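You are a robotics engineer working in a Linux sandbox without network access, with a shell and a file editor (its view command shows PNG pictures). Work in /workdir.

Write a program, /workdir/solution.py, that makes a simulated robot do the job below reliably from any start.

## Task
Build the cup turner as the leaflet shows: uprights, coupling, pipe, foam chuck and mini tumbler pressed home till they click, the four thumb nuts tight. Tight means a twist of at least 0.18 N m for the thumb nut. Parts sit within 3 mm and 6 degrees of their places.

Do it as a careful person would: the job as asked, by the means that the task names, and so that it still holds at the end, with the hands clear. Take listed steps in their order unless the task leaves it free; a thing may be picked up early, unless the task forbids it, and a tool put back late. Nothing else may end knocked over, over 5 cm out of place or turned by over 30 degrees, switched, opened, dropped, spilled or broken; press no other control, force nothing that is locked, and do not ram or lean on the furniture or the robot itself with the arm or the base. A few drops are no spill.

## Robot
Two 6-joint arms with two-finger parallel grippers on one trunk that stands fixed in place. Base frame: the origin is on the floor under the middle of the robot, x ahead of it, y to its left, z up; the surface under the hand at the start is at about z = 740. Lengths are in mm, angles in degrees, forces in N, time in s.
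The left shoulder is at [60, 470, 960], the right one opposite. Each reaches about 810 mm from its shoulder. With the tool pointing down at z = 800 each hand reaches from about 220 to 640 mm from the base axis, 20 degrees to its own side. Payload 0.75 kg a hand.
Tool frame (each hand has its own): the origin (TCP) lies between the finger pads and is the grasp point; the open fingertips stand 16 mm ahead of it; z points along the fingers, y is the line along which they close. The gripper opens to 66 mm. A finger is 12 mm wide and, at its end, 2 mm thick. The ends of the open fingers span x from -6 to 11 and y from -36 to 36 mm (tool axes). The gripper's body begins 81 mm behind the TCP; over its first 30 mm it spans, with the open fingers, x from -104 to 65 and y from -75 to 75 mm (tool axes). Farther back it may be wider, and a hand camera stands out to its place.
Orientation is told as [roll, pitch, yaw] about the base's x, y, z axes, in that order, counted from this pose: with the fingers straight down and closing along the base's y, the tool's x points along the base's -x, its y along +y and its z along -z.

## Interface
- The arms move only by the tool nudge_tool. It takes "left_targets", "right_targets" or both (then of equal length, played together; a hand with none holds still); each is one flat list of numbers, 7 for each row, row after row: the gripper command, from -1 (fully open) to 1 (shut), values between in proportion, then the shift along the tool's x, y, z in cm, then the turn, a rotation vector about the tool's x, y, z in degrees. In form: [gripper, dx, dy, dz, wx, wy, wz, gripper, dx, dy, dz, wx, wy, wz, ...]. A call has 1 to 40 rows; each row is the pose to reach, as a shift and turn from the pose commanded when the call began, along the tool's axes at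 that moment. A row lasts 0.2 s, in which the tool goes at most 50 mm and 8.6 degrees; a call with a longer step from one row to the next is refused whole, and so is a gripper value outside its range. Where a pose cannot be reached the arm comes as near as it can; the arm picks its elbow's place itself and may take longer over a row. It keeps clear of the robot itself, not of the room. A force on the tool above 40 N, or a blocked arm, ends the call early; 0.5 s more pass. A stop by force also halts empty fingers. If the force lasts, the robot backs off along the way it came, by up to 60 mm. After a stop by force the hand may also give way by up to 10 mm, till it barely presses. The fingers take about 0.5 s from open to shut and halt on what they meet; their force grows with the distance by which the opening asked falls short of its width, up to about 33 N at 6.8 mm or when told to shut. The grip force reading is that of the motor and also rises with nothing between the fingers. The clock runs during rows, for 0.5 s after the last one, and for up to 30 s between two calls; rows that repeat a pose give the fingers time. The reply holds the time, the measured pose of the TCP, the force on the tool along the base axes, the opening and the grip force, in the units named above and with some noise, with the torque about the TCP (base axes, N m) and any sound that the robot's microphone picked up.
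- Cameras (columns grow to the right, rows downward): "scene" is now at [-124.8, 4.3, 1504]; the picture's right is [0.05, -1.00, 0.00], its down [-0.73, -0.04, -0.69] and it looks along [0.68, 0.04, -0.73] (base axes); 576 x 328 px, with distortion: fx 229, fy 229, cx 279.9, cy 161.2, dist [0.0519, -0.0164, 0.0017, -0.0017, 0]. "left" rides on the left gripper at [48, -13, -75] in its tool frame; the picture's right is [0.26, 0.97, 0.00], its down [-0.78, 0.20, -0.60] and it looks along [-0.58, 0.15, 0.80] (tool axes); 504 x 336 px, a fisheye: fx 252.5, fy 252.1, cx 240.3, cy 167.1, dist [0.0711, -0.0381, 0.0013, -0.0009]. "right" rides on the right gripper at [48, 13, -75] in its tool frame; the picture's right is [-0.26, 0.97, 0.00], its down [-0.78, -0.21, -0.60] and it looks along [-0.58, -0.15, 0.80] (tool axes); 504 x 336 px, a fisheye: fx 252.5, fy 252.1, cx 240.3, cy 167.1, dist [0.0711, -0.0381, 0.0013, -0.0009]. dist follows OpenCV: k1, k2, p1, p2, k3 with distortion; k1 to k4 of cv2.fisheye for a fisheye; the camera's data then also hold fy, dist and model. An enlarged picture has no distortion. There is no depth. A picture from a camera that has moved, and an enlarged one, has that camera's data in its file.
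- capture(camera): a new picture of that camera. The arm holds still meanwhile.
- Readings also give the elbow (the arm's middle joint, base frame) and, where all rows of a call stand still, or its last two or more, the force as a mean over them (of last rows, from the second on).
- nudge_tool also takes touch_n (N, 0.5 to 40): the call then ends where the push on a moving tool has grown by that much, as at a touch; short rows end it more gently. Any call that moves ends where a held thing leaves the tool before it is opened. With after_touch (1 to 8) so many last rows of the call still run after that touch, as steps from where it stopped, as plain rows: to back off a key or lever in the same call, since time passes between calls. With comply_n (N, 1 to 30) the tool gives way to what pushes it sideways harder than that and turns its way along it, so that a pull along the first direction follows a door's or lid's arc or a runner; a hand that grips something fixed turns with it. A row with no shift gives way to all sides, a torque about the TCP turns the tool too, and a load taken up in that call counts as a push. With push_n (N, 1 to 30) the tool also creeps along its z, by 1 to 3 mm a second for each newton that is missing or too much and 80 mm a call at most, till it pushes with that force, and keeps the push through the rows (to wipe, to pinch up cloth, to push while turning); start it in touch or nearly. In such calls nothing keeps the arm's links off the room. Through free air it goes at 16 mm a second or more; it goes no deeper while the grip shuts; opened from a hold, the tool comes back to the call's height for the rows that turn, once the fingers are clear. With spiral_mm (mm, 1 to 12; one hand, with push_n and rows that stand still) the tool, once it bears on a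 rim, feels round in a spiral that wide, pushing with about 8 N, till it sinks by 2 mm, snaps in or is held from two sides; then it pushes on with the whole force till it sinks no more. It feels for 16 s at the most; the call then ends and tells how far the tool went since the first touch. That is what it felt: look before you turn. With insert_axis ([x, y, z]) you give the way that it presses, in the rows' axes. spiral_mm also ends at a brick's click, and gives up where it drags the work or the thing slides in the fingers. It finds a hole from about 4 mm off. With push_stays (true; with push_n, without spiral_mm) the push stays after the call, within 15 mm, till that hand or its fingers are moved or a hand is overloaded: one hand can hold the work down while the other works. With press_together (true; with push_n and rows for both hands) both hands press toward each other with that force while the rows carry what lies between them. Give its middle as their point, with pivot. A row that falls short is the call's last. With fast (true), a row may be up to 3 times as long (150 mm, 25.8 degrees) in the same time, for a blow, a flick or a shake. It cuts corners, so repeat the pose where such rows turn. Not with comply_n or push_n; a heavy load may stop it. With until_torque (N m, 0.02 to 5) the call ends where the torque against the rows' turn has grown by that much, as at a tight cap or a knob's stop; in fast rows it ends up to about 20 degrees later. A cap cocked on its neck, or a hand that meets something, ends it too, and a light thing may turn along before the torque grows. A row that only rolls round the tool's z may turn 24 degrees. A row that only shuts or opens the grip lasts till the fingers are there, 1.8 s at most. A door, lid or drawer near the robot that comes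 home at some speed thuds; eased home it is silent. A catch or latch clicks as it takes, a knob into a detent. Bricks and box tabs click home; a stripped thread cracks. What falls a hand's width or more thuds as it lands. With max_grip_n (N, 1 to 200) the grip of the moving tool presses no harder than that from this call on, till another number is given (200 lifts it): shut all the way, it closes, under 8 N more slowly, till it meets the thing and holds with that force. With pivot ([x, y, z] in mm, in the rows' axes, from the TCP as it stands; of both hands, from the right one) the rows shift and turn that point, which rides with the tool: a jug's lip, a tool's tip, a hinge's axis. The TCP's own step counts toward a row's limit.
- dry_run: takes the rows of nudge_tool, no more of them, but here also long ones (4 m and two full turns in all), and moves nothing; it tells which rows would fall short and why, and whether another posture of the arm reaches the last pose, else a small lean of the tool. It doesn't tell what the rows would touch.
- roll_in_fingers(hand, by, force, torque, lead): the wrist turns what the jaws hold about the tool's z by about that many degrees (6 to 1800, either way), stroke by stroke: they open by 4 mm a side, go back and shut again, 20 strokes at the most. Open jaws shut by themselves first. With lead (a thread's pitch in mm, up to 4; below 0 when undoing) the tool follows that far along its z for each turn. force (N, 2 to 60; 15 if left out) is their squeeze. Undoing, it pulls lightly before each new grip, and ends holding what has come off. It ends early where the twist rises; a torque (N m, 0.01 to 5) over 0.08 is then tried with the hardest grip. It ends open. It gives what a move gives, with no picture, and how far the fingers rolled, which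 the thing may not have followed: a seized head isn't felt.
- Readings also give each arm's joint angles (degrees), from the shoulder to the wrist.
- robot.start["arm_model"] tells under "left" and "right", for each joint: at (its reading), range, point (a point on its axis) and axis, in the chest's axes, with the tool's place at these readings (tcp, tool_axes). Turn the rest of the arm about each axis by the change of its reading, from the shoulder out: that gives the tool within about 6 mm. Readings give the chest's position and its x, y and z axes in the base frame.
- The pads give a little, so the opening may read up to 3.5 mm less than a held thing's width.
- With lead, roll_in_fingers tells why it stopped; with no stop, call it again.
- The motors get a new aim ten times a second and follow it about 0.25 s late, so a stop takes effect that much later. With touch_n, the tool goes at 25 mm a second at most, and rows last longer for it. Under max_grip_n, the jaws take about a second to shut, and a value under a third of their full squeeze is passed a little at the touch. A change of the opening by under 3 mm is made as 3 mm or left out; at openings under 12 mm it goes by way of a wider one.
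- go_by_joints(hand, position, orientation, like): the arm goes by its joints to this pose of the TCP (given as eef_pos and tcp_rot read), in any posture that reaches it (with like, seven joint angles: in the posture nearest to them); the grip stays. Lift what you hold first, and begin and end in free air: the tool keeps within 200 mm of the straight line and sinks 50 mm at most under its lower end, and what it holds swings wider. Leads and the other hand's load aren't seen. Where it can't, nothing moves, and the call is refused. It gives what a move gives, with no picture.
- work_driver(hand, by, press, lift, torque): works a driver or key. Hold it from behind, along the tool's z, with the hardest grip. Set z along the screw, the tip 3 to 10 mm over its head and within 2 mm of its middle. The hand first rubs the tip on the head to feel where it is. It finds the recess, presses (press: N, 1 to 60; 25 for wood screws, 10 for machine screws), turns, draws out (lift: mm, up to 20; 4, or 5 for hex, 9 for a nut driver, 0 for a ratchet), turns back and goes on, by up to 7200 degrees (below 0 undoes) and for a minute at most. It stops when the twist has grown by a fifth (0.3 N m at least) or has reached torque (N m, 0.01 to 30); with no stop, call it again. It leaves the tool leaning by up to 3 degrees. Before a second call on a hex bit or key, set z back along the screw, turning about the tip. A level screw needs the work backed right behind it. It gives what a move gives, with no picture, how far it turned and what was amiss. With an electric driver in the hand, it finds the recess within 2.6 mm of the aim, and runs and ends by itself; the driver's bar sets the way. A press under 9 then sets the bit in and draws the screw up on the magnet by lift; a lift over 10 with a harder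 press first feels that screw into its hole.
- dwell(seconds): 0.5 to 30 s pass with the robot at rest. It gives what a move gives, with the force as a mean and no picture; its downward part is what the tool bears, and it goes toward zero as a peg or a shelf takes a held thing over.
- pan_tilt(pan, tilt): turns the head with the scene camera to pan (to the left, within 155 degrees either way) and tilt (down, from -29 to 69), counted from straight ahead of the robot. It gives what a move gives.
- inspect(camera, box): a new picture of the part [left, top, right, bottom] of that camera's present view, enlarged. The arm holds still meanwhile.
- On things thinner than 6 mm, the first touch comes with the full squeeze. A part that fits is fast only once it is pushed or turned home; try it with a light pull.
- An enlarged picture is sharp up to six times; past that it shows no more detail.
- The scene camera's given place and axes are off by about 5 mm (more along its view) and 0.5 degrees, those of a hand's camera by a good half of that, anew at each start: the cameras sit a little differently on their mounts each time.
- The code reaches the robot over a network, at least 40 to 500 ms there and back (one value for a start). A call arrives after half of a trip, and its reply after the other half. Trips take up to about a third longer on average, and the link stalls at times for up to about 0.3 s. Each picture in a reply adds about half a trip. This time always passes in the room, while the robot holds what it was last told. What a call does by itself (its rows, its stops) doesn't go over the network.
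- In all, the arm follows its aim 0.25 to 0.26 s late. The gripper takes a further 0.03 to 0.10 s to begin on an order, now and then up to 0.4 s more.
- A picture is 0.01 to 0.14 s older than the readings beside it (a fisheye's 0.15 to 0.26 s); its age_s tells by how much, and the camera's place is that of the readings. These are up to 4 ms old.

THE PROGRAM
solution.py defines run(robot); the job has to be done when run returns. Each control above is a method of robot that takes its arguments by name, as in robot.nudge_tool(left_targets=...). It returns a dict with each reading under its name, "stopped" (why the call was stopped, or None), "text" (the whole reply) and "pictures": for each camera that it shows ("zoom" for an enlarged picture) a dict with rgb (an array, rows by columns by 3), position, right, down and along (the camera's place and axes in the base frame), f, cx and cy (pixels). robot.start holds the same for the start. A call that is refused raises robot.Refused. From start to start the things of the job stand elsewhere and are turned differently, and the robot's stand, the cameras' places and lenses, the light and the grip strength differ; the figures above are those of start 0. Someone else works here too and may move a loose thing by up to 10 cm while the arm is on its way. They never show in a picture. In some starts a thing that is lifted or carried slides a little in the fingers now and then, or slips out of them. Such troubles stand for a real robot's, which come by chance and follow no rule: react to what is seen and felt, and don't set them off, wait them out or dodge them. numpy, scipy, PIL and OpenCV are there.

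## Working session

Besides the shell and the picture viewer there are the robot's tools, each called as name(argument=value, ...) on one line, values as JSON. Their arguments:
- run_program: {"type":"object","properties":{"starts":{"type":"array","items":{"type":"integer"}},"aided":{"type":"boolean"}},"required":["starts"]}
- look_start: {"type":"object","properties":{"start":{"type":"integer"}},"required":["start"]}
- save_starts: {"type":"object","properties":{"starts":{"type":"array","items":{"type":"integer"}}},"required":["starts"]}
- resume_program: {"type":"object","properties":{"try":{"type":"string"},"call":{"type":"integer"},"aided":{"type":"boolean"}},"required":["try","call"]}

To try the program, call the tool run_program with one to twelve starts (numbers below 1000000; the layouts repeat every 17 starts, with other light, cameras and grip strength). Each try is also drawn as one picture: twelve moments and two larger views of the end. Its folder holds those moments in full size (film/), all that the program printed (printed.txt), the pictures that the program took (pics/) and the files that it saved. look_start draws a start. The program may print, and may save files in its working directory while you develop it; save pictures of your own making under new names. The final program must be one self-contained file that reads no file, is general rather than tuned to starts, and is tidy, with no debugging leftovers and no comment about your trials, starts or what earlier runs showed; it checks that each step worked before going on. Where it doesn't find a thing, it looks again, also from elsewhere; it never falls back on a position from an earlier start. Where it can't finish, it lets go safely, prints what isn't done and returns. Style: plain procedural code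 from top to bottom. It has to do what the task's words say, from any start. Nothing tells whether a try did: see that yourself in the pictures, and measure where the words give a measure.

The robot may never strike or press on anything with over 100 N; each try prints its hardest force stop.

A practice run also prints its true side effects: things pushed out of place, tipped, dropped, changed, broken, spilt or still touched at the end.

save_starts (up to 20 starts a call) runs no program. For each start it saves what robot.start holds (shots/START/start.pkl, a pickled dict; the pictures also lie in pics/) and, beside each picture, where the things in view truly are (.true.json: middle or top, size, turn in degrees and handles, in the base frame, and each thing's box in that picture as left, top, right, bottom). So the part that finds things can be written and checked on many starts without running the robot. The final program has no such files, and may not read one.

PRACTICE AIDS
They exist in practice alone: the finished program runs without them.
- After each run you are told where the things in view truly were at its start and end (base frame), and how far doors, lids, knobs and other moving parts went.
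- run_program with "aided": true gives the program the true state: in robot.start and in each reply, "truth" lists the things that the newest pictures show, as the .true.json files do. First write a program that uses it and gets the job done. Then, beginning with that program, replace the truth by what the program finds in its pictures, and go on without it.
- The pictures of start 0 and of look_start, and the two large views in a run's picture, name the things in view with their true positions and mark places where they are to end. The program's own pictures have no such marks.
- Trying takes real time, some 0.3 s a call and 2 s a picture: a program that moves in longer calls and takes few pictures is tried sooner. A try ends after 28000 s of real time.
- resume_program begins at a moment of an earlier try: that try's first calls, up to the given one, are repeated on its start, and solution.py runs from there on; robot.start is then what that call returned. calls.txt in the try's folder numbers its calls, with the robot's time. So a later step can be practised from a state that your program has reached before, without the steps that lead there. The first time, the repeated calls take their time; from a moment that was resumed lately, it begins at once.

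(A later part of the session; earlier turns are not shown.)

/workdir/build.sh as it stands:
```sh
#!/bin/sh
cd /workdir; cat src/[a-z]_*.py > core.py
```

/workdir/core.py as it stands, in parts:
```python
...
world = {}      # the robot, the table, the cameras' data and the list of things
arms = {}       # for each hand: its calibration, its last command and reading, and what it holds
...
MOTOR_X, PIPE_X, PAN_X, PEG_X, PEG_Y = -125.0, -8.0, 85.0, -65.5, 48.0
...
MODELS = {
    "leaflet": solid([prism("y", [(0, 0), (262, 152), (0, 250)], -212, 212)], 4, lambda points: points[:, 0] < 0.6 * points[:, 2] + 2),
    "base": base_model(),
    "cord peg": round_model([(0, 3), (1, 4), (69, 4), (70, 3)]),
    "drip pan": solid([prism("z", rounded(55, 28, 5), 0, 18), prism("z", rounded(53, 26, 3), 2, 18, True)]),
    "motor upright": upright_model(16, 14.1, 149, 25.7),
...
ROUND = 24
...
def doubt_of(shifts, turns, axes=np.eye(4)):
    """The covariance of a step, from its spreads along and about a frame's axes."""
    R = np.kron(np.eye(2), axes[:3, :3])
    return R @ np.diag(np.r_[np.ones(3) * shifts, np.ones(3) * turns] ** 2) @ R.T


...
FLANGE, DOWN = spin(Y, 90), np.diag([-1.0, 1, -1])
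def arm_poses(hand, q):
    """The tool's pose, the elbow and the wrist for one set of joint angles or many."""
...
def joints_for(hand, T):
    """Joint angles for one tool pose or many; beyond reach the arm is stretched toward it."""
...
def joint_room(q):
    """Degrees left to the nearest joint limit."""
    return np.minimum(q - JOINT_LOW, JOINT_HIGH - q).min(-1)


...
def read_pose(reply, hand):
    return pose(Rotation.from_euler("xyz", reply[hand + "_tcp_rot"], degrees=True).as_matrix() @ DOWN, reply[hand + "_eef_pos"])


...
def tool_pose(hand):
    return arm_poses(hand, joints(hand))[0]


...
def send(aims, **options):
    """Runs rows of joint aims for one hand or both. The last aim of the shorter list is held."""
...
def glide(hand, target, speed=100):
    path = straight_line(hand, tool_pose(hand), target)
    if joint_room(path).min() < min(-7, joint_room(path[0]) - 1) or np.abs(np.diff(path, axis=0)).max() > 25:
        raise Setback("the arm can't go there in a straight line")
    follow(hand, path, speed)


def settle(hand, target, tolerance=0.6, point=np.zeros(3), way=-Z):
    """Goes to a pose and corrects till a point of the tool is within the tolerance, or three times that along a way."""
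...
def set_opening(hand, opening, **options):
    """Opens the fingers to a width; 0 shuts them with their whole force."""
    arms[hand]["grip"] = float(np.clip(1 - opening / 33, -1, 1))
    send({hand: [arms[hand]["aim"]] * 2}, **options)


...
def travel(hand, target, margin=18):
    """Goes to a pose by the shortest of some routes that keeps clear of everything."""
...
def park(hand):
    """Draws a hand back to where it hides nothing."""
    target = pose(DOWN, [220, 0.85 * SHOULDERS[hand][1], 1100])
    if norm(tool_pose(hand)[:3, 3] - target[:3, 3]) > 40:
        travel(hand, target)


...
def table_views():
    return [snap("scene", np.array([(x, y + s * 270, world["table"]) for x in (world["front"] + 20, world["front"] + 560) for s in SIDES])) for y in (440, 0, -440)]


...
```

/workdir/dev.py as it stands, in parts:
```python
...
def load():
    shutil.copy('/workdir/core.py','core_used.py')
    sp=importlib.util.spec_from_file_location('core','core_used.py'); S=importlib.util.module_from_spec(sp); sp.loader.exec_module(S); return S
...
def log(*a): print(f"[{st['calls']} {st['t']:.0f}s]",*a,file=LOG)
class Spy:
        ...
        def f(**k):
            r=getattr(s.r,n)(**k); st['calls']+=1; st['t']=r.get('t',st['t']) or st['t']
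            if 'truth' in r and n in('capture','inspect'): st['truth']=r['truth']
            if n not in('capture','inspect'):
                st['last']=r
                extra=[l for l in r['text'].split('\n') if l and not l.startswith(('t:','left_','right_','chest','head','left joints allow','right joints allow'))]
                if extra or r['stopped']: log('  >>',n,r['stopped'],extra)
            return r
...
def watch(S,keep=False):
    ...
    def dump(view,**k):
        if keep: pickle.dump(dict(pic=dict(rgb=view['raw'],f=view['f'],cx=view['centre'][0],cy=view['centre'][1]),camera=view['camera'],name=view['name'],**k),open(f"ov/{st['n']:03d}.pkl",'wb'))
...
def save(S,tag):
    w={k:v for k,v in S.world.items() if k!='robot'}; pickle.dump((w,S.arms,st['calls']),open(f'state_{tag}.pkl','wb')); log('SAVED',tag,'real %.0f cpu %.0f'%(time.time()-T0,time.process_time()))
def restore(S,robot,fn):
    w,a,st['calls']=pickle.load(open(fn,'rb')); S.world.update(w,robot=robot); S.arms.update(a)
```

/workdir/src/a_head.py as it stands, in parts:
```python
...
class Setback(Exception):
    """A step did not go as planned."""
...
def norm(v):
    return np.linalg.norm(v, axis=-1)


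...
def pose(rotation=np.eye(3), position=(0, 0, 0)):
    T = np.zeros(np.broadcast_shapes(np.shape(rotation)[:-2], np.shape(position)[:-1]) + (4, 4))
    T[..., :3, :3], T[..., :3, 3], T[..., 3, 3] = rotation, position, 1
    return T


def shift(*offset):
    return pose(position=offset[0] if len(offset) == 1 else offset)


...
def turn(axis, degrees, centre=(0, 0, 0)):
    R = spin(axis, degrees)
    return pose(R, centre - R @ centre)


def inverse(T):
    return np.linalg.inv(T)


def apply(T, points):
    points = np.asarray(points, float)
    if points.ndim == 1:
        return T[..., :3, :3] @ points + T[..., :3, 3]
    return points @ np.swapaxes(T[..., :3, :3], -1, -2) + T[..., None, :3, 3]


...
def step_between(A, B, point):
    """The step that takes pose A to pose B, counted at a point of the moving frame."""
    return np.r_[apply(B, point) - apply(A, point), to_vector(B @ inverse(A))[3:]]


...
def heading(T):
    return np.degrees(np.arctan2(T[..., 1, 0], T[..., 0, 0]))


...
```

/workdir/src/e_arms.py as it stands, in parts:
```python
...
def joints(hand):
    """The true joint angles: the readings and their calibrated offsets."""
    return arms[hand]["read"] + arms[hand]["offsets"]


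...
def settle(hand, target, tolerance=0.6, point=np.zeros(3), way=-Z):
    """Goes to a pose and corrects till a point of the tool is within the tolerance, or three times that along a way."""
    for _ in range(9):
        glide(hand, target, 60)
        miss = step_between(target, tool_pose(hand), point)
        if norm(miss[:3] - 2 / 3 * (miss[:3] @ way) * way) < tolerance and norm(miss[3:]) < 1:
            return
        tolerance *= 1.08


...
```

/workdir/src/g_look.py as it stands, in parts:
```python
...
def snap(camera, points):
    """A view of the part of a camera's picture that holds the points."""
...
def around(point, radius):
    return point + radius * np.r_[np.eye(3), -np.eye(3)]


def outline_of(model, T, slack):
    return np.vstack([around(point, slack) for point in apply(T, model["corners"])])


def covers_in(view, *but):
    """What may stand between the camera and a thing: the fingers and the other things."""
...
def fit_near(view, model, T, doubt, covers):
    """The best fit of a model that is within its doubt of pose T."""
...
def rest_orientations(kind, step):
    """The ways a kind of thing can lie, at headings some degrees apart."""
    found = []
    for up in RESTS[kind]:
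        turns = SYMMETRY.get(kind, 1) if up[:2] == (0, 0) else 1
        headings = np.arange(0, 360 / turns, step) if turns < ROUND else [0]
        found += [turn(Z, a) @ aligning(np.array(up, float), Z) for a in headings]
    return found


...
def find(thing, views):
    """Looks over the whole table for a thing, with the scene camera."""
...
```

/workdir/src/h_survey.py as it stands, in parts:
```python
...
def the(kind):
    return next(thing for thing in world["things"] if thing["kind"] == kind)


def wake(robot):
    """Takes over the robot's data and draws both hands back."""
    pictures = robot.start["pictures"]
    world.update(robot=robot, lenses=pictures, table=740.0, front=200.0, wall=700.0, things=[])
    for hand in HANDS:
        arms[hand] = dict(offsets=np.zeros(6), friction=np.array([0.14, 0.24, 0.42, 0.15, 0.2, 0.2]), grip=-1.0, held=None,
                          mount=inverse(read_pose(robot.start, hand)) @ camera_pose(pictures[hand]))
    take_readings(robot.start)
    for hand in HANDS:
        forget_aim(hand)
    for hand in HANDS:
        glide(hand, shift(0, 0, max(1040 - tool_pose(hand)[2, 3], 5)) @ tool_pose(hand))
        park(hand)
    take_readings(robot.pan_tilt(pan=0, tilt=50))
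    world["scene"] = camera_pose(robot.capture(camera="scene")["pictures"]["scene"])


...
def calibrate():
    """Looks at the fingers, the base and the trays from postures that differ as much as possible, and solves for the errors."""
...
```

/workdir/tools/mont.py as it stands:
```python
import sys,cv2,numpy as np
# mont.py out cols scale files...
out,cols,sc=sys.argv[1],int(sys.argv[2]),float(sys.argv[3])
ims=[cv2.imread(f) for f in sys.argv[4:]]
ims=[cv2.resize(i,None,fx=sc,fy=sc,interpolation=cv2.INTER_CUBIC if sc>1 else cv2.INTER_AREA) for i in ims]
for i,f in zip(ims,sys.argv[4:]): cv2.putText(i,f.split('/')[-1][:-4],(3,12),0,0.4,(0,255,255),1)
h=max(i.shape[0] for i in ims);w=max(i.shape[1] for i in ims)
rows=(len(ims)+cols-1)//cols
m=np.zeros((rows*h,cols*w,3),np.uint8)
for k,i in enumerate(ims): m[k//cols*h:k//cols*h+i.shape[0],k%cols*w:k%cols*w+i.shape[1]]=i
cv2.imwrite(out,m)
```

```bash
cd /workdir; for s in 0 7 13; do echo == $s; grep -E "RES|CAL|THING|search|SAVED" runs/012_start$s/log.txt | cut -d']' -f2- | cut -c1-110 | grep -vE "fingers" ; done | head -170; python3 - <<'E'
import pickle,numpy as np,sys
sys.path.insert(0,'/workdir'); import core as S
np.set_printoptions(suppress=True,precision=0,linewidth=200)
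for s in range(17):
    d=pickle.load(open(f'shots/{s}/start.pkl','rb'))
    print(s,[ (np.round(d[h+'_eef_pos']).tolist(),S.joints_for(h,S.read_pose(d,h)).round().tolist()) for h in S.HANDS])
E
```

```text
== 0
   #1 search base scene sc 0.24 su 1 [ 308.  -751.2  752.7] up [0.0, 0.0, 1.0] 1.4s
   #2 search base scene sc 0.86 su 1 [481.   67.6 756.3] up [0.0, 0.0, 1.0] 1.5s
   #3 search leaflet scene sc 0.98 su 5 [786.4 157.  872.8] up [-0.0, 0.0, 1.0] 0.5s
   #4 search left tray scene sc 0.66 su 1 [433.3 415.8 753.1] up [-0.0, -0.0, 1.0] 0.6s
   #5 search right tray scene sc 0.64 su 10 [ 454.1 -271.4  755.5] up [-0.0, -0.01, 1.0] 0.8s
 RES scene base 0.85 [ 1.1 -0.   0.2 -0.2 -0.2  0. ]
 RES scene left tray 0.73 [-1.1 -0.6  1.  -0.2 -0.2 -0.1]
 RES scene right tray 0.82 [ 1.1 -0.5 -3.2 -0.3  1.  -0.1]
 RES left base 0.76 [-0.4  0.1 -0.1  0.   0.1 -0. ]
 RES left base 0.80 [ 0.1 -0.1  0.2 -0.1 -0.  -0.1]
 RES left base 0.77 [ 0.1  0.3 -0.3 -0.1  0.1 -0.1]
 RES left base 0.79 [ 0.1  0.2  0.1 -0.3 -0.3 -0.1]
 RES left left tray 0.70 [ 0.5  0.3 -0.1 -0.6 -0.   0. ]
 RES right base 0.80 [-0.  -0.1  0.   0.   0.   0.1]
 RES right base 0.81 [-0.2 -0.4 -0.1 -0.1 -0.1  0. ]
 RES right base 0.81 [-0.2  0.1  0.   0.2  0.1  0.1]
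 RES right base 0.81 [ 0.  -0.2 -0.  -0.  -0.2  0. ]
 RES right right tray 0.77 [ 0.3 -0.1  0.1  0.2 -0.1 -0. ]
 CAL left [2.79, -0.34, 0.03, -6.74, 0.79, 0.31] [0.15, 0.4, 0.52, 0.28, 0.31, 0.12]
 CAL right [-0.04, -0.08, 0.04, 0.27, -0.79, -3.2] [0.21, 0.34, 0.3, 0.18, 0.18, 0.12]
 CAL table 739.206960639548
   #62 search coupling scene sc 0.52 su 2 [430.2 586.6 747.9] up [0.97, 0.01, 0.23] 0.5s
   #63 search coupling scene sc 0.27 su 1 [405.9 357.2 775.2] up [0.99, 0.01, 0.15] 0.7s
   #64 search coupling scene sc 0.50 su 0 [377.9 502.9 756.2] up [1.0, 0.0, -0.03] 0.9s
   #65 search coupling scene sc 0.54 su 1 [390.2 519.5 756.3] up [0.98, 0.01, 0.22] 0.9s
   #66 search coupling scene sc 0.16 su 0 [ 293.9 -714.7  747.9] up [1.0, 0.01, -0.03] 0.5s
   #67 search coupling scene sc 0.39 su 2 [ 386.2 -597.5  748.4] up [0.96, -0.02, -0.26] 0.5s
   #68 search motor clamp scene sc 0.42 su 0 [ 385.6 -644.4  755.5] up [1.0, -0.01, -0.01] 1.1s
   #69 search motor clamp scene sc 0.26 su 1 [ 383.2 -740.   757.1] up [0.08, 0.02, 1.0] 1.1s
   #70 search motor clamp scene sc 0.27 su 1 [ 266.9 -633.6  754.9] up [1.0, 0.04, -0.06] 1.1s
   #71 search motor clamp scene sc 0.88 su 3 [389.3 531.2 763.2] up [0.0, 0.11, 0.99] 1.5s
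   #72 search thumb nut scene sc 0.72 su 1 [ 332.8 -282.7  759.6] up [0.04, 0.05, 1.0] 1.0s
   #73 search thumb nut scene sc 0.55 su 1 [ 308.  -131.1  746.4] up [-0.07, -0.15, 0.99] 0.6s
   #74 search thumb nut scene sc 0.68 su 1 [ 341.7 -175.9  759.7] up [-0.07, 0.06, 1.0] 0.9s
   #75 search thumb nut scene sc 0.55 su 1 [ 308.  -131.1  746.4] up [-0.16, -0.02, 0.99] 0.9s
   #76 search thumb nut scene sc 0.51 su 0 [ 355.6 -389.4  753.6] up [0.04, 1.0, 0.06] 1.0s
   #77 search thumb nut scene sc 0.51 su 0 [ 355.6 -389.4  753.6] up [0.04, 1.0, 0.06] 0.8s
 THING base [483.1  73.3 752.2] -113.7 [0.0, 0.0, 1.0]
 THING leaflet [786.4 157.  872.8] -5.1 [-0.0, 0.0, 1.0]
 THING left tray [430.7 419.3 752.7] -88.6 [0.0, 0.0, 1.0]
 THING right tray [ 453.  -264.8  749.7] -94.9 [0.0, 0.0, 1.0]
 THING motor upright [520.8 503.  823. ] -88.6 [0.0, 0.0, 1.0]
 THING pipe upright [522.7 430.6 815.9] -88.4 [-0.0, -0.0, 1.0]
 THING motor [522.5 352.3 776.3] 92.7 [-1.0, -0.0, -0.0]
 THING coupling [390.2 519.5 756.3] 147.4 [0.98, 0.01, 0.22]
 THING motor clamp [389.3 531.2 763.2] 149.2 [0.0, 0.11, 0.99]
 THING pipe clamp [401.4 427.  759.3] -88.5 [-0.0, -0.0, 1.0]
 THING washer [307.4 497.8 759.8] -88.6 [-0.0, 0.0, 1.0]
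 THING washer [308.6 443.5 759.8] -88.6 [-0.0, 0.0, 1.0]
 THING washer [310.1 389.3 759.8] -88.6 [-0.0, -0.0, 1.0]
 THING washer [311.4 335.1 759.7] -88.6 [-0.0, -0.0, 1.0]
 THING drip pan [ 408.6 -211.8  757.2] -95.1 [-0.0, 0.0, 1.0]
 THING foam chuck [ 499.2 -197.1  774.4] 85.7 [-1.0, -0.0, -0.0]
 THING tumbler [ 488.7 -317.8  778.5] 86.1 [-1.0, -0.0, -0.0]
 THING pipe [ 569.  -274.1  771.2] 85.0 [-1.0, 0.0, -0.01]
 THING cord peg [ 398.8 -317.7  785.3] -94.9 [-0.0, -0.0, 1.0]
 THING cord peg [ 395.7 -353.6  785.3] -94.9 [-0.0, -0.0, 1.0]
 THING thumb nut [ 332.8 -282.7  759.6] 56.2 [0.04, 0.05, 1.0]
 THING thumb nut [ 341.7 -175.9  759.7] 54.7 [-0.07, 0.06, 1.0]
 THING thumb nut [ 308.  -131.1  746.4] 56.2 [-0.16, -0.02, 0.99]
 THING thumb nut [ 355.6 -389.4  753.6] -173.3 [0.04, 1.0, 0.06]
 SAVED survey real 228 cpu 40
== 7
   #1 search base scene sc 0.15 su 1 [ 271.  -707.7  753.3] up [-0.0, 0.0, 1.0] 1.7s
   #2 search base scene sc 0.86 su 1 [525.8  -3.3 754.6] up [0.0, 0.0, 1.0] 1.5s
   #3 search leaflet scene sc 0.91 su 0 [961.5 -29.3 870.1] up [-0.0, -0.0, 1.0] 0.8s
   #4 search left tray scene sc 0.87 su 1 [549.7 311.9 752.5] up [0.0, -0.0, 1.0] 0.8s
   #5 search right tray scene sc 0.65 su 3 [ 538.8 -347.6  755. ] up [-0.0, 0.0, 1.0] 0.7s
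 RES scene base 0.89 [-0.   0.4  0.5 -0.4 -0.1 -0.1]
 RES scene left tray 0.89 [-1.3 -0.6  1.5 -0.3 -0.1 -0. ]
 RES scene right tray 0.70 [ 3.3 -2.4 -4.7 -0.5  0.2  0. ]
 RES left base 0.75 [-0.3  0.2  0.5 -0.   0.3 -0.1]
 RES left base 0.66 [-0.  -0.1  0.1 -0.1  0.  -0. ]
 RES left base 0.72 [ 0.3 -0.2  0.  -0.   0.1 -0.1]
 RES left base 0.76 [-0.3  0.3 -0.2 -0.  -0.   0. ]
 RES left left tray 0.79 [ 0.3 -0.1 -0.4  0.3 -0.1  0. ]
 RES right base 0.80 [ 0.4 -0.5  0.3 -0.2 -0.  -0.2]
 RES right base 0.82 [-0.9 -0.2 -0.3  0.1 -0.1  0.1]
 RES right base 0.79 [ 0.4  0.2  0.2  0.1  0.2 -0. ]
 RES right base 0.83 [ 0.  -0.2  0.2 -0.2 -0.2  0.1]
 RES right right tray 0.67 [ 0.3  0.5 -0.4  0.1 -0.1 -0. ]
 CAL left [0.21, -0.29, 0.23, -2.49, -0.31, 2.55] [0.12, 0.4, 0.45, 0.13, 0.14, 0.07]
 CAL right [-0.26, 0.05, -0.01, -1.29, 2.7, -0.03] [0.11, 0.34, 0.57, 0.14, 0.24, 0.22]
 CAL table 739.9590816782865
   #62 search motor upright scene sc 0.35 su 0 [ 426.8 -751.3  789.8] up [-0.01, 1.0, -0.01] 1.9s
   #63 search motor upright scene sc 0.59 su 0 [643.1 518.9 756.9] up [1.0, 0.0, 0.01] 1.7s
   #64 search motor clamp scene sc 0.38 su 0 [ 443.8 -748.4  755.4] up [1.0, -0.03, 0.04] 0.8s
   #65 search motor clamp scene sc 0.84 su 1 [530.8 358.7 765.7] up [0.02, -0.01, 1.0] 1.4s
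   #66 search thumb nut scene sc 0.73 su 1 [ 395.9 -243.4  755.1] up [-0.07, 0.02, 1.0] 0.9s
   #67 search thumb nut scene sc 0.74 su 1 [ 390.8 -378.3  754.5] up [-0.05, 0.02, 1.0] 0.6s
   #68 search thumb nut scene sc 0.67 su 4 [ 436.6 -328.   755.3] up [-0.35, -0.14, 0.93] 0.7s
   #69 search thumb nut scene sc 0.66 su 1 [ 387.8 -480.1  746.9] up [0.05, 0.17, 0.98] 0.5s
 THING base [522.7  -8.6 753. ] 62.2 [0.0, 0.0, 1.0]
 THING leaflet [961.5 -29.3 870.1] 173.7 [-0.0, -0.0, 1.0]
 THING left tray [544.4 304.7 753.5] -90.4 [0.0, 0.0, 1.0]
 THING right tray [ 537.8 -354.8  750.5] -90.2 [0.0, 0.0, 1.0]
 THING motor upright [643.1 518.9 756.9] -98.1 [1.0, 0.0, 0.01]
 THING pipe upright [636.6 312.2 816.7] -90.4 [-0.0, -0.0, 1.0]
 THING motor [633.7 234.3 777. ] 87.5 [-1.0, 0.0, -0.0]
 THING coupling [514.6 236.2 770. ] -90.6 [-1.0, -0.0, 0.0]
 THING motor clamp [530.8 358.7 765.7] 84.1 [0.02, -0.01, 1.0]
 THING pipe clamp [515.1 312.9 760.1] -90.4 [-0.0, 0.0, 1.0]
 THING washer [423.4 386.9 760.5] -90.4 [-0.0, 0.0, 1.0]
 THING washer [422.9 332.5 760.5] -90.4 [-0.0, 0.0, 1.0]
 THING washer [422.4 278.2 760.5] -90.4 [-0.0, 0.0, 1.0]
 THING washer [421.7 223.9 760.5] -90.4 [-0.0, 0.0, 1.0]
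 THING drip pan [ 490.4 -305.8  758. ] -90.2 [-0.01, 0.0, 1.0]
 THING foam chuck [ 578.6 -283.9  775.3] 89.2 [-1.0, 0.0, -0.0]
 THING tumbler [ 576.2 -403.2  779.1] 82.1 [-1.0, 0.0, -0.0]
 THING pipe [ 654.4 -353.8  771.9] 92.2 [-1.0, -0.0, -0.01]
 THING cord peg [ 488.1 -411.4  786. ] -90.0 [-0.0, 0.0, 1.0]
 THING cord peg [ 487.8 -447.3  786. ] -90.4 [-0.0, 0.0, 1.0]
 THING thumb nut [ 395.9 -243.4  755.1] 47.6 [-0.07, 0.02, 1.0]
 THING thumb nut [ 390.8 -378.3  754.5] 32.1 [-0.05, 0.02, 1.0]
 THING thumb nut [ 436.6 -328.   755.3] -12.7 [-0.35, -0.14, 0.93]
 THING thumb nut [ 387.8 -480.1  746.9] 30.0 [0.05, 0.17, 0.98]
 SAVED survey real 181 cpu 35
== 13
   #1 search base scene sc 0.17 su 1 [ 312.2 -620.1  753.6] up [-0.0, -0.0, 1.0] 1.6s
   #2 search base scene sc 0.86 su 0 [591.6 193.2 752.3] up [0.0, 0.0, 1.0] 1.3s
   #3 search leaflet scene sc 0.26 su 4 [1200.1 -672.3  870.9] up [0.0, -0.0, 1.0] 0.6s
   #4 search leaflet scene sc 0.78 su 8 [945.8 253.8 870.1] up [0.0, 0.0, 1.0] 0.5s
   #5 search left tray scene sc 0.57 su 3 [595.3 469.3 750.1] up [-0.0, -0.0, 1.0] 0.9s
   #6 search right tray scene sc 0.50 su 4 [ 580.4 -198.7  754.3] up [-0.0, 0.0, 1.0] 0.7s
 RES scene base 0.88 [ 0.6  0.4 -2.3  0.3 -0.  -0.2]
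 RES scene left tray 0.70 [ 0.3 -0.1  0.1  0.3 -0.  -0.1]
 RES scene right tray 0.80 [-0.9  0.6  2.   0.5 -0.3  0. ]
 RES left base 0.85 [-0.2  0.3  0.4  0.1  0.1  0.2]
 RES left base 0.86 [ 0.2 -0.5 -0.4 -0.   0.   0. ]
 RES left base 0.84 [ 0.   0.2  0.4  0.   0.2 -0. ]
 RES left base 0.85 [ 0.1 -0.5  0.1 -0.1  0.1 -0. ]
 RES left left tray 0.74 [-0.3  0.1 -0.1  0.7 -0.2  0.2]
 RES right base 0.79 [ 0.3 -0.1 -0.2 -0.1 -0.   0. ]
 RES right base 0.74 [-0.2  0.5 -0.3 -0.1  0.2  0. ]
 RES right base 0.79 [-0.1  0.1  0.   0.   0.   0.1]
 RES right base 0.81 [ 0.4  0.2  0.  -0.   0.1 -0.1]
 RES right right tray 0.73 [-1.6 -0.9  2.  -0.2 -1.7  0. ]
 CAL left [-0.73, 0.3, -0.36, 2.39, 0.55, -1.65] [0.14, 0.36, 0.51, 0.27, 0.24, 0.18]
 CAL right [0.58, 0.04, -0.3, -0.96, -0.22, -0.57] [0.1, 0.23, 0.51, 0.03, 0.24, 0.14]
 CAL table 739.9234731679745
   #63 search coupling scene sc 0.51 su 1 [633.6 609.2 749.3] up [0.98, 0.0, 0.2] 0.7s
   #64 search coupling scene sc 0.50 su 1 [575.6 543.3 757.7] up [0.99, 0.02, -0.14] 0.9s
   #65 search coupling scene sc 0.51 su 1 [575.4 543.3 757.7] up [0.99, 0.02, -0.14] 0.9s
   #66 search coupling scene sc 0.25 su 0 [556.5 393.7 775.8] up [1.0, -0.0, -0.1] 0.7s
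   #67 search coupling scene sc 0.30 su 0 [ 539.  -758.7  748.7] up [1.0, 0.02, -0.08] 0.3s
   #68 search coupling scene sc 0.23 su 1 [455.2 263.7 771.2] up [1.0, 0.0, 0.08] 0.7s
   #69 search motor clamp scene sc 0.32 su 1 [ 489.  -599.3  755.8] up [1.0, -0.04, 0.05] 1.2s
   #70 search motor clamp scene sc 0.26 su 0 [ 489.7 -700.7  755.6] up [1.0, 0.01, 0.02] 0.6s
   #71 search motor clamp scene sc 0.87 su 0 [575.6 553.5 765.4] up [-0.0, -0.0, 1.0] 0.9s
   #72 search thumb nut scene sc 0.70 su 0 [ 409.8 -156.2  746.8] up [-0.04, 0.05, 1.0] 0.7s
   #73 search thumb nut scene sc 0.72 su 0 [ 464.8 -287.5  756.8] up [-0.02, 0.04, 1.0] 0.6s
   #74 search thumb nut scene sc 0.77 su 0 [ 486.4 -237.6  760.2] up [-0.03, -0.0, 1.0] 0.8s
   #75 search thumb nut scene sc 0.72 su 0 [471.  -56.8 747.5] up [-0.08, -0.02, 1.0] 0.8s
 THING base [590.1 187.4 752.9] 148.3 [0.0, 0.0, 1.0]
 THING leaflet [945.8 253.8 870.1] 9.4 [0.0, 0.0, 1.0]
 THING left tray [593.8 462.1 753.4] -89.8 [0.0, 0.0, 1.0]
 THING right tray [ 596.8 -208.6  750.4] -89.3 [0.0, 0.0, 1.0]
 THING motor upright [684.5 544.4 823.7] -89.9 [0.01, 0.0, 1.0]
 THING pipe upright [685.6 472.3 816.7] -89.7 [0.01, 0.0, 1.0]
 THING motor [684.  393.8 777. ] -92.9 [-1.0, -0.0, 0.0]
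 THING coupling [633.6 609.2 749.3] 137.2 [0.98, 0.0, 0.2]
 THING motor clamp [575.6 553.5 765.4] 139.9 [-0.0, -0.0, 1.0]
 THING pipe clamp [564.2 470.6 760. ] -89.6 [-0.0, -0.0, 1.0]
 THING washer [470.9 542.7 760.4] -89.8 [-0.0, 0.0, 1.0]
 THING washer [471.5 488.7 760.5] -89.8 [-0.0, 0.0, 1.0]
 THING washer [471.9 434.7 760.5] -89.8 [-0.0, 0.0, 1.0]
 THING washer [472.4 380.6 760.5] -89.8 [-0.0, 0.0, 1.0]
 THING drip pan [ 552.  -158.7  758.3] -89.3 [0.0, 0.0, 1.0]
 THING foam chuck [ 639.2 -133.5  775.3] 85.6 [-1.0, 0.0, -0.0]
0 [([349.0, 56.0, 982.0], [-55.0, 32.0, 59.0, -0.0, 90.0, -55.0]), ([354.0, -223.0, 1040.0], [40.0, 5.0, 87.0, -0.0, 88.0, 40.0])]
1 [([280.0, 75.0, 1077.0], [-61.0, 20.0, 59.0, 0.0, 102.0, -61.0]), ([311.0, -169.0, 1071.0], [50.0, 7.0, 80.0, -0.0, 94.0, 50.0])]
2 [([344.0, 85.0, 983.0], [-54.0, 25.0, 69.0, 0.0, 86.0, -54.0]), ([334.0, -252.0, 1046.0], [39.0, -1.0, 94.0, 0.0, 87.0, 38.0])]
3 [([354.0, 8.0, 957.0], [-58.0, 44.0, 42.0, 0.0, 95.0, -57.0]), ([432.0, -406.0, 1086.0], [10.0, 4.0, 80.0, 0.0, 97.0, 10.0])]
4 [([290.0, 21.0, 1045.0], [-63.0, 33.0, 44.0, 0.0, 103.0, -63.0]), ([342.0, -327.0, 1069.0], [27.0, -8.0, 97.0, 0.0, 91.0, 27.0])]
5 [([338.0, 107.0, 995.0], [-53.0, 20.0, 74.0, 0.0, 86.0, -53.0]), ([328.0, -133.0, 1034.0], [52.0, 15.0, 76.0, -0.0, 90.0, 52.0])]
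6 [([284.0, 62.0, 1074.0], [-61.0, 24.0, 54.0, 0.0, 103.0, -61.0]), ([410.0, -320.0, 982.0], [23.0, 6.0, 98.0, 0.0, 77.0, 23.0])]
7 [([289.0, 25.0, 1035.0], [-63.0, 31.0, 49.0, 0.0, 100.0, -63.0]), ([465.0, -355.0, 982.0], [16.0, 13.0, 87.0, 0.0, 80.0, 16.0])]
8 [([286.0, 54.0, 1076.0], [-62.0, 26.0, 50.0, 0.0, 105.0, -62.0]), ([360.0, -214.0, 1046.0], [41.0, 7.0, 84.0, -0.0, 90.0, 41.0])]
9 [([350.0, 54.0, 957.0], [-55.0, 32.0, 63.0, -0.0, 86.0, -55.0]), ([382.0, -300.0, 998.0], [28.0, 2.0, 99.0, -0.0, 79.0, 28.0])]
10 [([278.0, 82.0, 1059.0], [-61.0, 18.0, 66.0, 0.0, 97.0, -61.0]), ([378.0, -292.0, 1059.0], [29.0, 1.0, 89.0, 0.0, 91.0, 29.0])]
11 [([327.0, 136.0, 988.0], [-51.0, 15.0, 84.0, 0.0, 82.0, -51.0]), ([325.0, -141.0, 1049.0], [51.0, 13.0, 76.0, 0.0, 92.0, 51.0])]
12 [([349.0, 51.0, 957.0], [-55.0, 33.0, 62.0, -0.0, 86.0, -55.0]), ([378.0, -240.0, 995.0], [36.0, 8.0, 93.0, -0.0, 80.0, 36.0])]
13 [([263.0, 123.0, 1072.0], [-60.0, 9.0, 77.0, -0.0, 95.0, -60.0]), ([334.0, -117.0, 988.0], [52.0, 18.0, 79.0, 0.0, 84.0, 52.0])]
14 [([353.0, -7.0, 956.0], [-58.0, 50.0, 32.0, 0.0, 100.0, -58.0]), ([316.0, -382.0, 1052.0], [19.0, -16.0, 109.0, 0.0, 88.0, 19.0])]
15 [([279.0, 78.0, 1062.0], [-61.0, 19.0, 64.0, -0.0, 98.0, -61.0]), ([308.0, -175.0, 1080.0], [50.0, 6.0, 79.0, -0.0, 96.0, 50.0])]
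16 [([287.0, 42.0, 1048.0], [-62.0, 27.0, 53.0, -0.0, 100.0, -62.0]), ([329.0, -259.0, 1088.0], [38.0, -3.0, 88.0, -0.0, 95.0, 38.0])]
```

```bash
cd /workdir; python3 - <<'E'
s=open('src/h_survey.py').read()
s=s.replace('''        glide(hand, shift(0, 0, max(1040 - tool_pose(hand)[2, 3], 5)) @ tool_pose(hand))
        park(hand)''','''        park(hand)''')
open('src/h_survey.py','w').write(s)
s=open('src/g_look.py').read()
s=s.replace('''        headings = np.arange(0, 360 / turns, step) if turns < ROUND else [0]
''','''        headings = np.arange(-30, 31, step) if kind == "leaflet" else np.arange(0, 360 / turns, step) if turns < ROUND else [0]
''')
open('src/g_look.py','w').write(s)
E
./build.sh
cat > solution.py <<'E'
import sys; sys.path.insert(0,'/workdir')
import dev,pickle; from dev import log,np
def run(robot):
    S=dev.load(); dev.watch(S); robot=dev.Spy(robot); dev.restore(S,robot,'/workdir/runs/012_start0/state_survey.pkl')
    globals().update({k:v for k,v in vars(S).items() if not k.startswith('__')})
    h='left'; A=arms[h]; base=the('base'); M=MODELS['base']; rec=[]
    def note(tag):
        r=dev.st['last']; rec.append(dict(tag=tag,aim=A['aim'].copy(),read=A['read'].copy(),off=A['offsets'],r={k:v for k,v in r.items() if k!='pictures'}))
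        log(tag,'tcp',tool_pose(h)[:3,3],'dq',(A['read']-A['aim']).round(2).tolist(),'F',A['force'],'M',np.round(r[h+'_wrist_torque'],2).tolist(),'w',A['opening'],'g',r[h+'_grip_force'])
    def scene_base():
        v=snap('scene',outline_of(M,base['pose'],30)); f=S.fit_near(v,M,base['pose'],doubt_of((12,12,1),(.5,.5,6)),covers_in(v,base)); base['pose']=f['pose']; log('base',f['pose'][:3,3],heading(f['pose']))
    G=shift(PIPE_X,-47.7,24.5)@pose(DOWN)@shift(-3,0,0)
    G=min([G,G@shift(3,0,0)@turn(Z,180)@shift(-3,0,0)],key=lambda G:-joint_room(joints_for(h,base['pose']@G)))
    set_opening(h,52); travel(h,base['pose']@G@shift(0,0,-50)); 
    v=snap(h,around(apply(base['pose'],[PIPE_X,0,20]),100)); f=S.fit_near(v,M,base['pose'],doubt_of(3,1),covers_in(v,base)); base['pose']=f['pose']
    settle(h,base['pose']@G@shift(0,0,-20)); note('above'); settle(h,base['pose']@G); note('down')
    for w in (36,33,30,27,0): set_opening(h,w); note(f'shut{w}')
    H=inverse(tool_pose(h))@base['pose']; P0=base['pose'].copy()
    def check():
        T=tool_pose(h)@H; v=snap(h,around(apply(T,[PIPE_X,0,20]),100)); f=S.fit_near(v,M,T,doubt_of(5,3),covers_in(v,base)); base['pose']=f['pose']; log('base',f['pose'][:3,3],heading(f['pose']))
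    check()
    goal=shift(330,90,world['table'])@turn(Z,-90)
    for k in (1,2,3):
        T=shift(P0[:3,3]+(goal[:3,3]-P0[:3,3])*k/3)@turn(Z,heading(P0))
        glide(h,T@inverse(H),60); note(f'drag{k}')
    check()
    for a in (-100,-85,-70,-90):
        glide(h,shift(goal[:3,3])@turn(Z,a)@inverse(H),60); note(f'turn{a}'); check()
    glide(h,shift(0,0,15)@goal@inverse(H),40); note('lift'); check()
    glide(h,goal@inverse(H),40); note('lower')
    set_opening(h,52); glide(h,shift(0,0,50)@tool_pose(h)); set_opening(h,0); note('empty shut')
    v=snap(h,around(apply(base['pose'],[PIPE_X,0,20]),100)); f=S.fit_near(v,M,base['pose'],doubt_of(4,2),covers_in(v,base)); base['pose']=f['pose']
    # stiffness: press on the base
    T=base['pose']@shift(-65,0,21.5+16+3)@pose(G[:3,:3]); travel(h,shift(0,0,20)@T); settle(h,T); note('touch0')
    C=arm_poses(h,A['aim'])[0]
    for dz in (3,6,9,12,15,20,25,30):
        try: send({h:[joints_for(h,shift(0,0,-dz)@C)]*3}); note(f'press{dz}')
        except Setback as e: log(e); break
        if A['force'][2]>22: break
    C2=arm_poses(h,A['aim'])[0]
    for dy in (10,20,30,45,60,30,0):
        try: send({h:[joints_for(h,shift(0,dy,0)@C2)]*3}); note(f'side{dy}')
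        except Setback as e: log(e); break
    send({h:[joints_for(h,shift(0,0,40)@C)]*3}); note('up'); set_opening(h,66)
    park(h); scene_base()
    pickle.dump(rec,open('rec.pkl','wb')); dev.save(S,'moved')
E
```

```text
(no output)
```

resume_program(try="runs/012_start0", call=61)

```text
start 0: the program crashed; ended at 177 s after 16 calls; force stops 1, the hardest at 50 N; side effects: none; picture: runs/013_start0/film.png
truly, at the start (base frame, mm): turner base middle [481.0, 73.0, 753.0], turned -114.0 degrees; motor clamp middle [390.0, 530.0, 764.0], turned -31.0 degrees; thick washer middle [308.0, 497.0, 760.0], turned 91.0 degrees; thick washer middle [309.0, 443.0, 760.0], turned 91.0 degrees; pipe clamp middle [401.0, 426.0, 760.0], turned -89.0 degrees; thick washer middle [310.0, 389.0, 760.0], turned 91.0 degrees; thick washer middle [311.0, 335.0, 760.0], turned 91.0 degrees; gear motor middle [523.0, 351.0, 777.0], turned -180.0 degrees; drip pan middle [406.0, -212.0, 758.0], turned -95.0 degrees; cord peg middle [396.0, -317.0, 786.0], turned 85.0 degrees; cord peg middle [393.0, -353.0, 786.0], turned 85.0 degrees; motor upright middle [520.0, 500.0, 823.0], turned -89.0 degrees; thumb nut middle [340.0, -174.0, 762.0], turned 85.0 degrees; thumb nut middle [306.0, -130.0, 749.0], turned 86.0 degrees; pipe upright middle [521.0, 428.0, 816.0], turned -89.0 degrees; thumb nut middle [330.0, -282.0, 762.0], turned 85.0 degrees
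truly, at the end (base frame, mm): turner base middle [402.0, 99.0, 753.0], turned -116.0 degrees; motor clamp middle [390.0, 530.0, 764.0], turned -31.0 degrees; thick washer middle [308.0, 497.0, 760.0], turned 91.0 degrees; thick washer middle [309.0, 443.0, 760.0], turned 91.0 degrees; pipe clamp middle [401.0, 426.0, 760.0], turned -89.0 degrees; thick washer middle [310.0, 389.0, 760.0], turned 91.0 degrees; thick washer middle [311.0, 335.0, 760.0], turned 91.0 degrees; gear motor middle [523.0, 351.0, 777.0], turned -180.0 degrees; drip pan middle [406.0, -212.0, 758.0], turned -95.0 degrees; cord peg middle [396.0, -317.0, 786.0], turned 85.0 degrees; cord peg middle [393.0, -353.0, 786.0], turned 85.0 degrees; motor upright middle [520.0, 500.0, 823.0], turned -89.0 degrees; thumb nut middle [340.0, -174.0, 762.0], turned 85.0 degrees; thumb nut middle [306.0, -130.0, 749.0], turned 86.0 degrees; pipe upright middle [521.0, 428.0, 816.0], turned -89.0 degrees; thumb nut middle [330.0, -282.0, 762.0], turned 85.0 degrees
Traceback (most recent call last):
  File "solution.py", line 16, in run
    settle(h,base['pose']@G@shift(0,0,-20)); note('above'); settle(h,base['pose']@G); note('down')
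                                                            ~~~~~~^^^^^^^^^^^^^^^^^^
  File "/workdir/runs/013_start0/core_used.py", line 649, in settle
    glide(hand, target, 60)
    ~~~~~^^^^^^^^^^^^^^^^^^
  File "/workdir/runs/013_start0/core_used.py", line 643, in glide
    follow(hand, path, speed)
    ~~~~~~^^^^^^^^^^^^^^^^^^^
  File "/workdir/runs/013_start0/core_used.py", line 626, in follow
    send({hand: np.vstack([aims, aims[-1], resting])})
    ~~~~^^^^^^^^^^^^^^^^^^^^^^^^^^^^^^^^^^^^^^^^^^^^^^
  File "/workdir/runs/013_start0/core_used.py", line 599, in send
    raise Setback(f"the move was stopped: {reply['stopped']}")
core.Setback: the move was stopped: stopped in row 4 (left hand): the force on the tool passed its limit at 50 N (the readings are from after the stop); the commanded pose is now the measured one
```

```bash
cd /workdir/runs/013_start0; cat log.txt; cat calls.txt | tail -18; python3 ../../tools/mont.py /tmp/m.png 3 0.9 ov/001.jpg $(ls film/*.png | tail -12 | sed -n '1p;3p;5p;8p;12p'); ls film
```

```text
[64 151s]   #1 base left sc 0.05 su 2 n517 [ 1.2 -2.  -2.4 -0.9  0.3  0.4]
[72 166s] above tcp [444.9 101.2 780.6] dq [-0.02, 1.63, 0.32, 0.1, 0.07, -0.03] F [-0.7  1.1 -0.8] M [-0.08, -0.01, 0.01] w 52.1 g 0.1
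[77 176s]   >> nudge_tool stopped in row 4 (left hand): the force on the tool passed its limit at 50 N (the readings are from after the stop); the commanded pose is now the measured one ['stops so far: 1, the hardest at 50 N', 'stopped in row 4 (left hand): the force on the tool passed its limit at 50 N (the readings are from after the stop); the commanded pose is now the measured one']
60 142.0 s inspect
61 144.1 s inspect
62 147.0 s nudge_tool
63 151.2 s nudge_tool
64 151.7 s inspect
65 154.8 s nudge_tool
66 156.4 s nudge_tool
67 158.2 s nudge_tool
68 160.0 s nudge_tool
69 161.7 s nudge_tool
70 163.3 s nudge_tool
71 164.9 s nudge_tool
72 166.5 s nudge_tool
73 168.5 s nudge_tool
74 170.6 s nudge_tool
75 172.6 s nudge_tool
76 174.6 s nudge_tool
77 176.5 s nudge_tool
00_0s.png
01_12s.png
02_24s.png
03_41s.png
04_57s.png
05_73s.png
06_98s.png
07_113s.png
08_126s.png
09_140s.png
10_160s.png
11_177s.png
```

View /tmp/m.png

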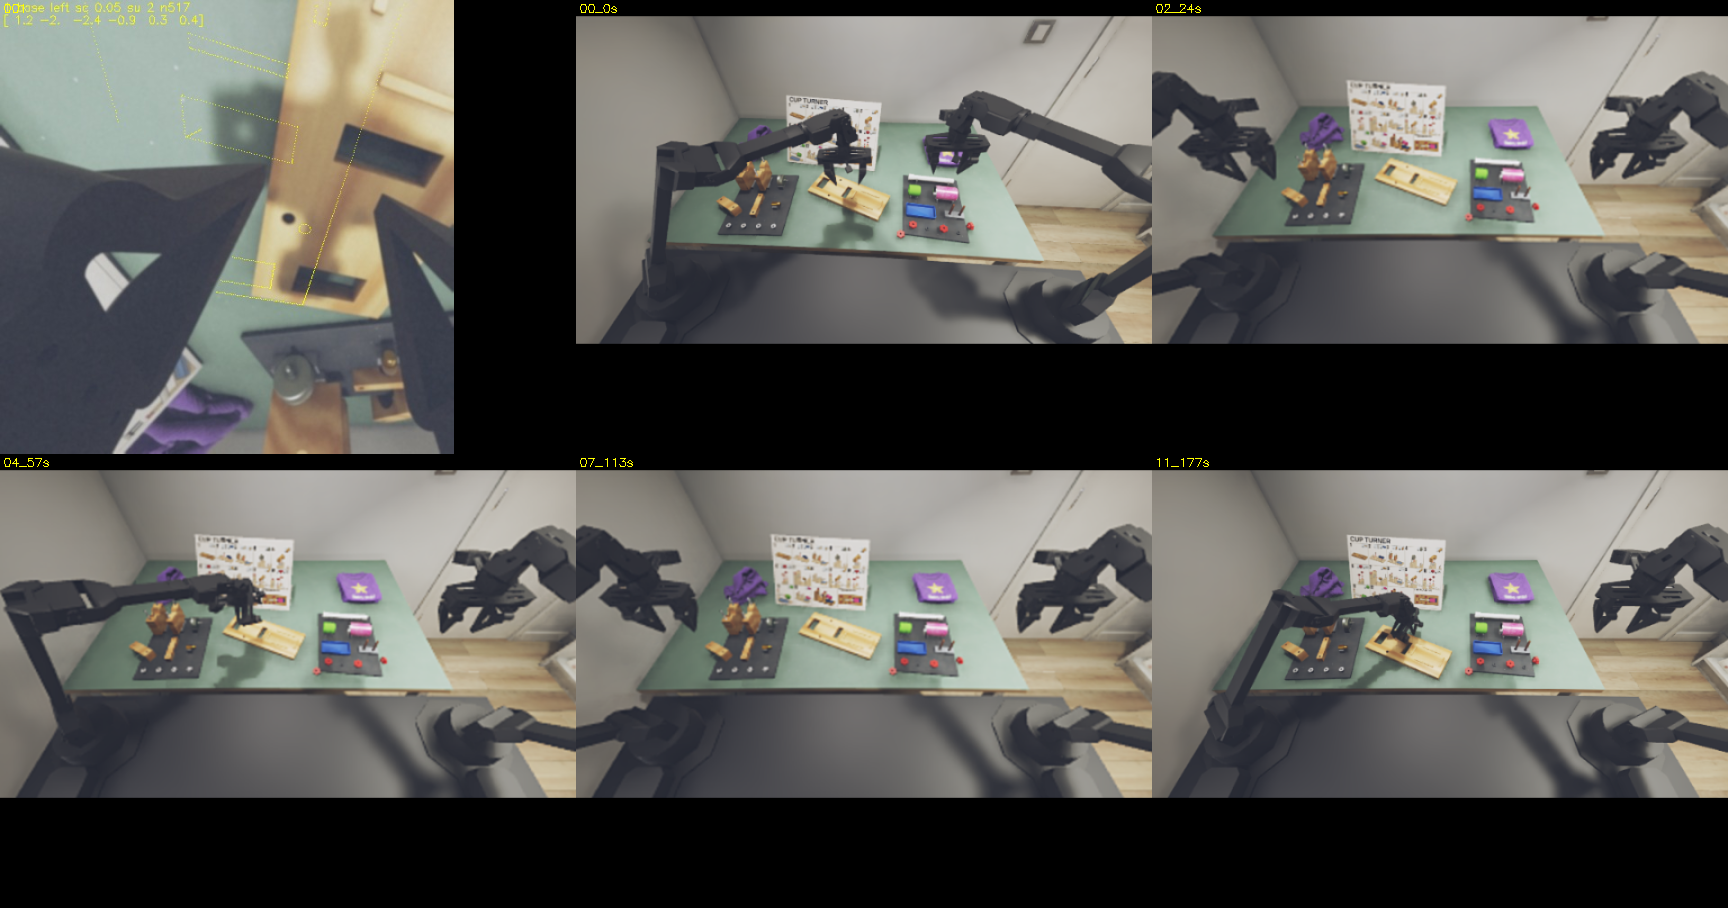

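```bash
cd /workdir; python3 - <<'E'
s=open('solution.py').read()
s=s.replace('''    v=snap(h,around(apply(base['pose'],[PIPE_X,0,20]),100)); f=S.fit_near(v,M,base['pose'],doubt_of(3,1),covers_in(v,base)); base['pose']=f['pose']
    settle(h,base['pose']@G@shift(0,0,-20))''','''    v=snap(h,around(apply(base['pose'],[PIPE_X,0,20]),100)); f=S.fit_near(v,M,base['pose'],doubt_of(3,1),covers_in(v,base))
    if f['score']<.4:
        park(h); find(base,table_views()); travel(h,base['pose']@G@shift(0,0,-50))
        v=snap(h,around(apply(base['pose'],[PIPE_X,0,20]),100)); f=S.fit_near(v,M,base['pose'],doubt_of(5,1.5),covers_in(v,base))
    base['pose']=f['pose']
    settle(h,base['pose']@G@shift(0,0,-20))''')
s=s.replace("for dz in (3,6,9,12,15,20,25,30):","for dz in (3,6,9,12,15,18,21,24,28):")
s=s.replace("    h='left';","""    gl=S.glide
    def glide(h,T,sp=100):
        gl(h,T,sp); log('    miss',step_between(T,tool_pose(h),np.zeros(3)),(joints(h)-joints_for(h,T)).round(2).tolist())
    S.glide=glide
    h='left';""")
open('solution.py','w').write(s)
s=open('src/e_arms.py').read()
s=s.replace('''    for _ in range(9):
        glide(hand, target, 60)
        miss = step_between(target, tool_pose(hand), point)
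''','''    for attempt in range(9):
        glide(hand, target, 60)
        miss = step_between(target, tool_pose(hand), point)
        if attempt and norm(miss[:3]) > 5:
            raise Setback("something is in the hand's way")
''')
open('src/e_arms.py','w').write(s)
E
./build.sh
```

```text
(no output)
```

resume_program(try="runs/012_start0", call=61)

```text
start 0: the program ran to its end; ended at 263 s after 65 calls; force stops 1, the hardest at 40 N; side effects: none; picture: runs/014_start0/film.png
truly, at the start (base frame, mm): turner base middle [481.0, 73.0, 753.0], turned -114.0 degrees; motor clamp middle [390.0, 530.0, 764.0], turned -31.0 degrees; thick washer middle [308.0, 497.0, 760.0], turned 91.0 degrees; thick washer middle [309.0, 443.0, 760.0], turned 91.0 degrees; pipe clamp middle [401.0, 426.0, 760.0], turned -89.0 degrees; thick washer middle [310.0, 389.0, 760.0], turned 91.0 degrees; thick washer middle [311.0, 335.0, 760.0], turned 91.0 degrees; gear motor middle [523.0, 351.0, 777.0], turned -180.0 degrees; drip pan middle [406.0, -212.0, 758.0], turned -95.0 degrees; cord peg middle [396.0, -317.0, 786.0], turned 85.0 degrees; cord peg middle [393.0, -353.0, 786.0], turned 85.0 degrees; motor upright middle [520.0, 500.0, 823.0], turned -89.0 degrees; thumb nut middle [340.0, -174.0, 762.0], turned 85.0 degrees; thumb nut middle [306.0, -130.0, 749.0], turned 86.0 degrees; pipe upright middle [521.0, 428.0, 816.0], turned -89.0 degrees; thumb nut middle [330.0, -282.0, 762.0], turned 85.0 degrees
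truly, at the end (base frame, mm): turner base middle [328.0, 98.0, 753.0], turned -90.0 degrees; motor clamp middle [390.0, 530.0, 764.0], turned -31.0 degrees; thick washer middle [308.0, 497.0, 760.0], turned 91.0 degrees; thick washer middle [309.0, 443.0, 760.0], turned 91.0 degrees; pipe clamp middle [401.0, 426.0, 760.0], turned -89.0 degrees; thick washer middle [310.0, 389.0, 760.0], turned 91.0 degrees; thick washer middle [311.0, 335.0, 760.0], turned 91.0 degrees; gear motor middle [523.0, 351.0, 777.0], turned -180.0 degrees; drip pan middle [406.0, -212.0, 758.0], turned -95.0 degrees; cord peg middle [396.0, -317.0, 786.0], turned 85.0 degrees; cord peg middle [393.0, -353.0, 786.0], turned 85.0 degrees; motor upright middle [520.0, 500.0, 823.0], turned -89.0 degrees; thumb nut middle [340.0, -174.0, 762.0], turned 85.0 degrees; thumb nut middle [306.0, -130.0, 749.0], turned 86.0 degrees; pipe upright middle [521.0, 428.0, 816.0], turned -89.0 degrees; thumb nut middle [330.0, -282.0, 762.0], turned 85.0 degrees
```

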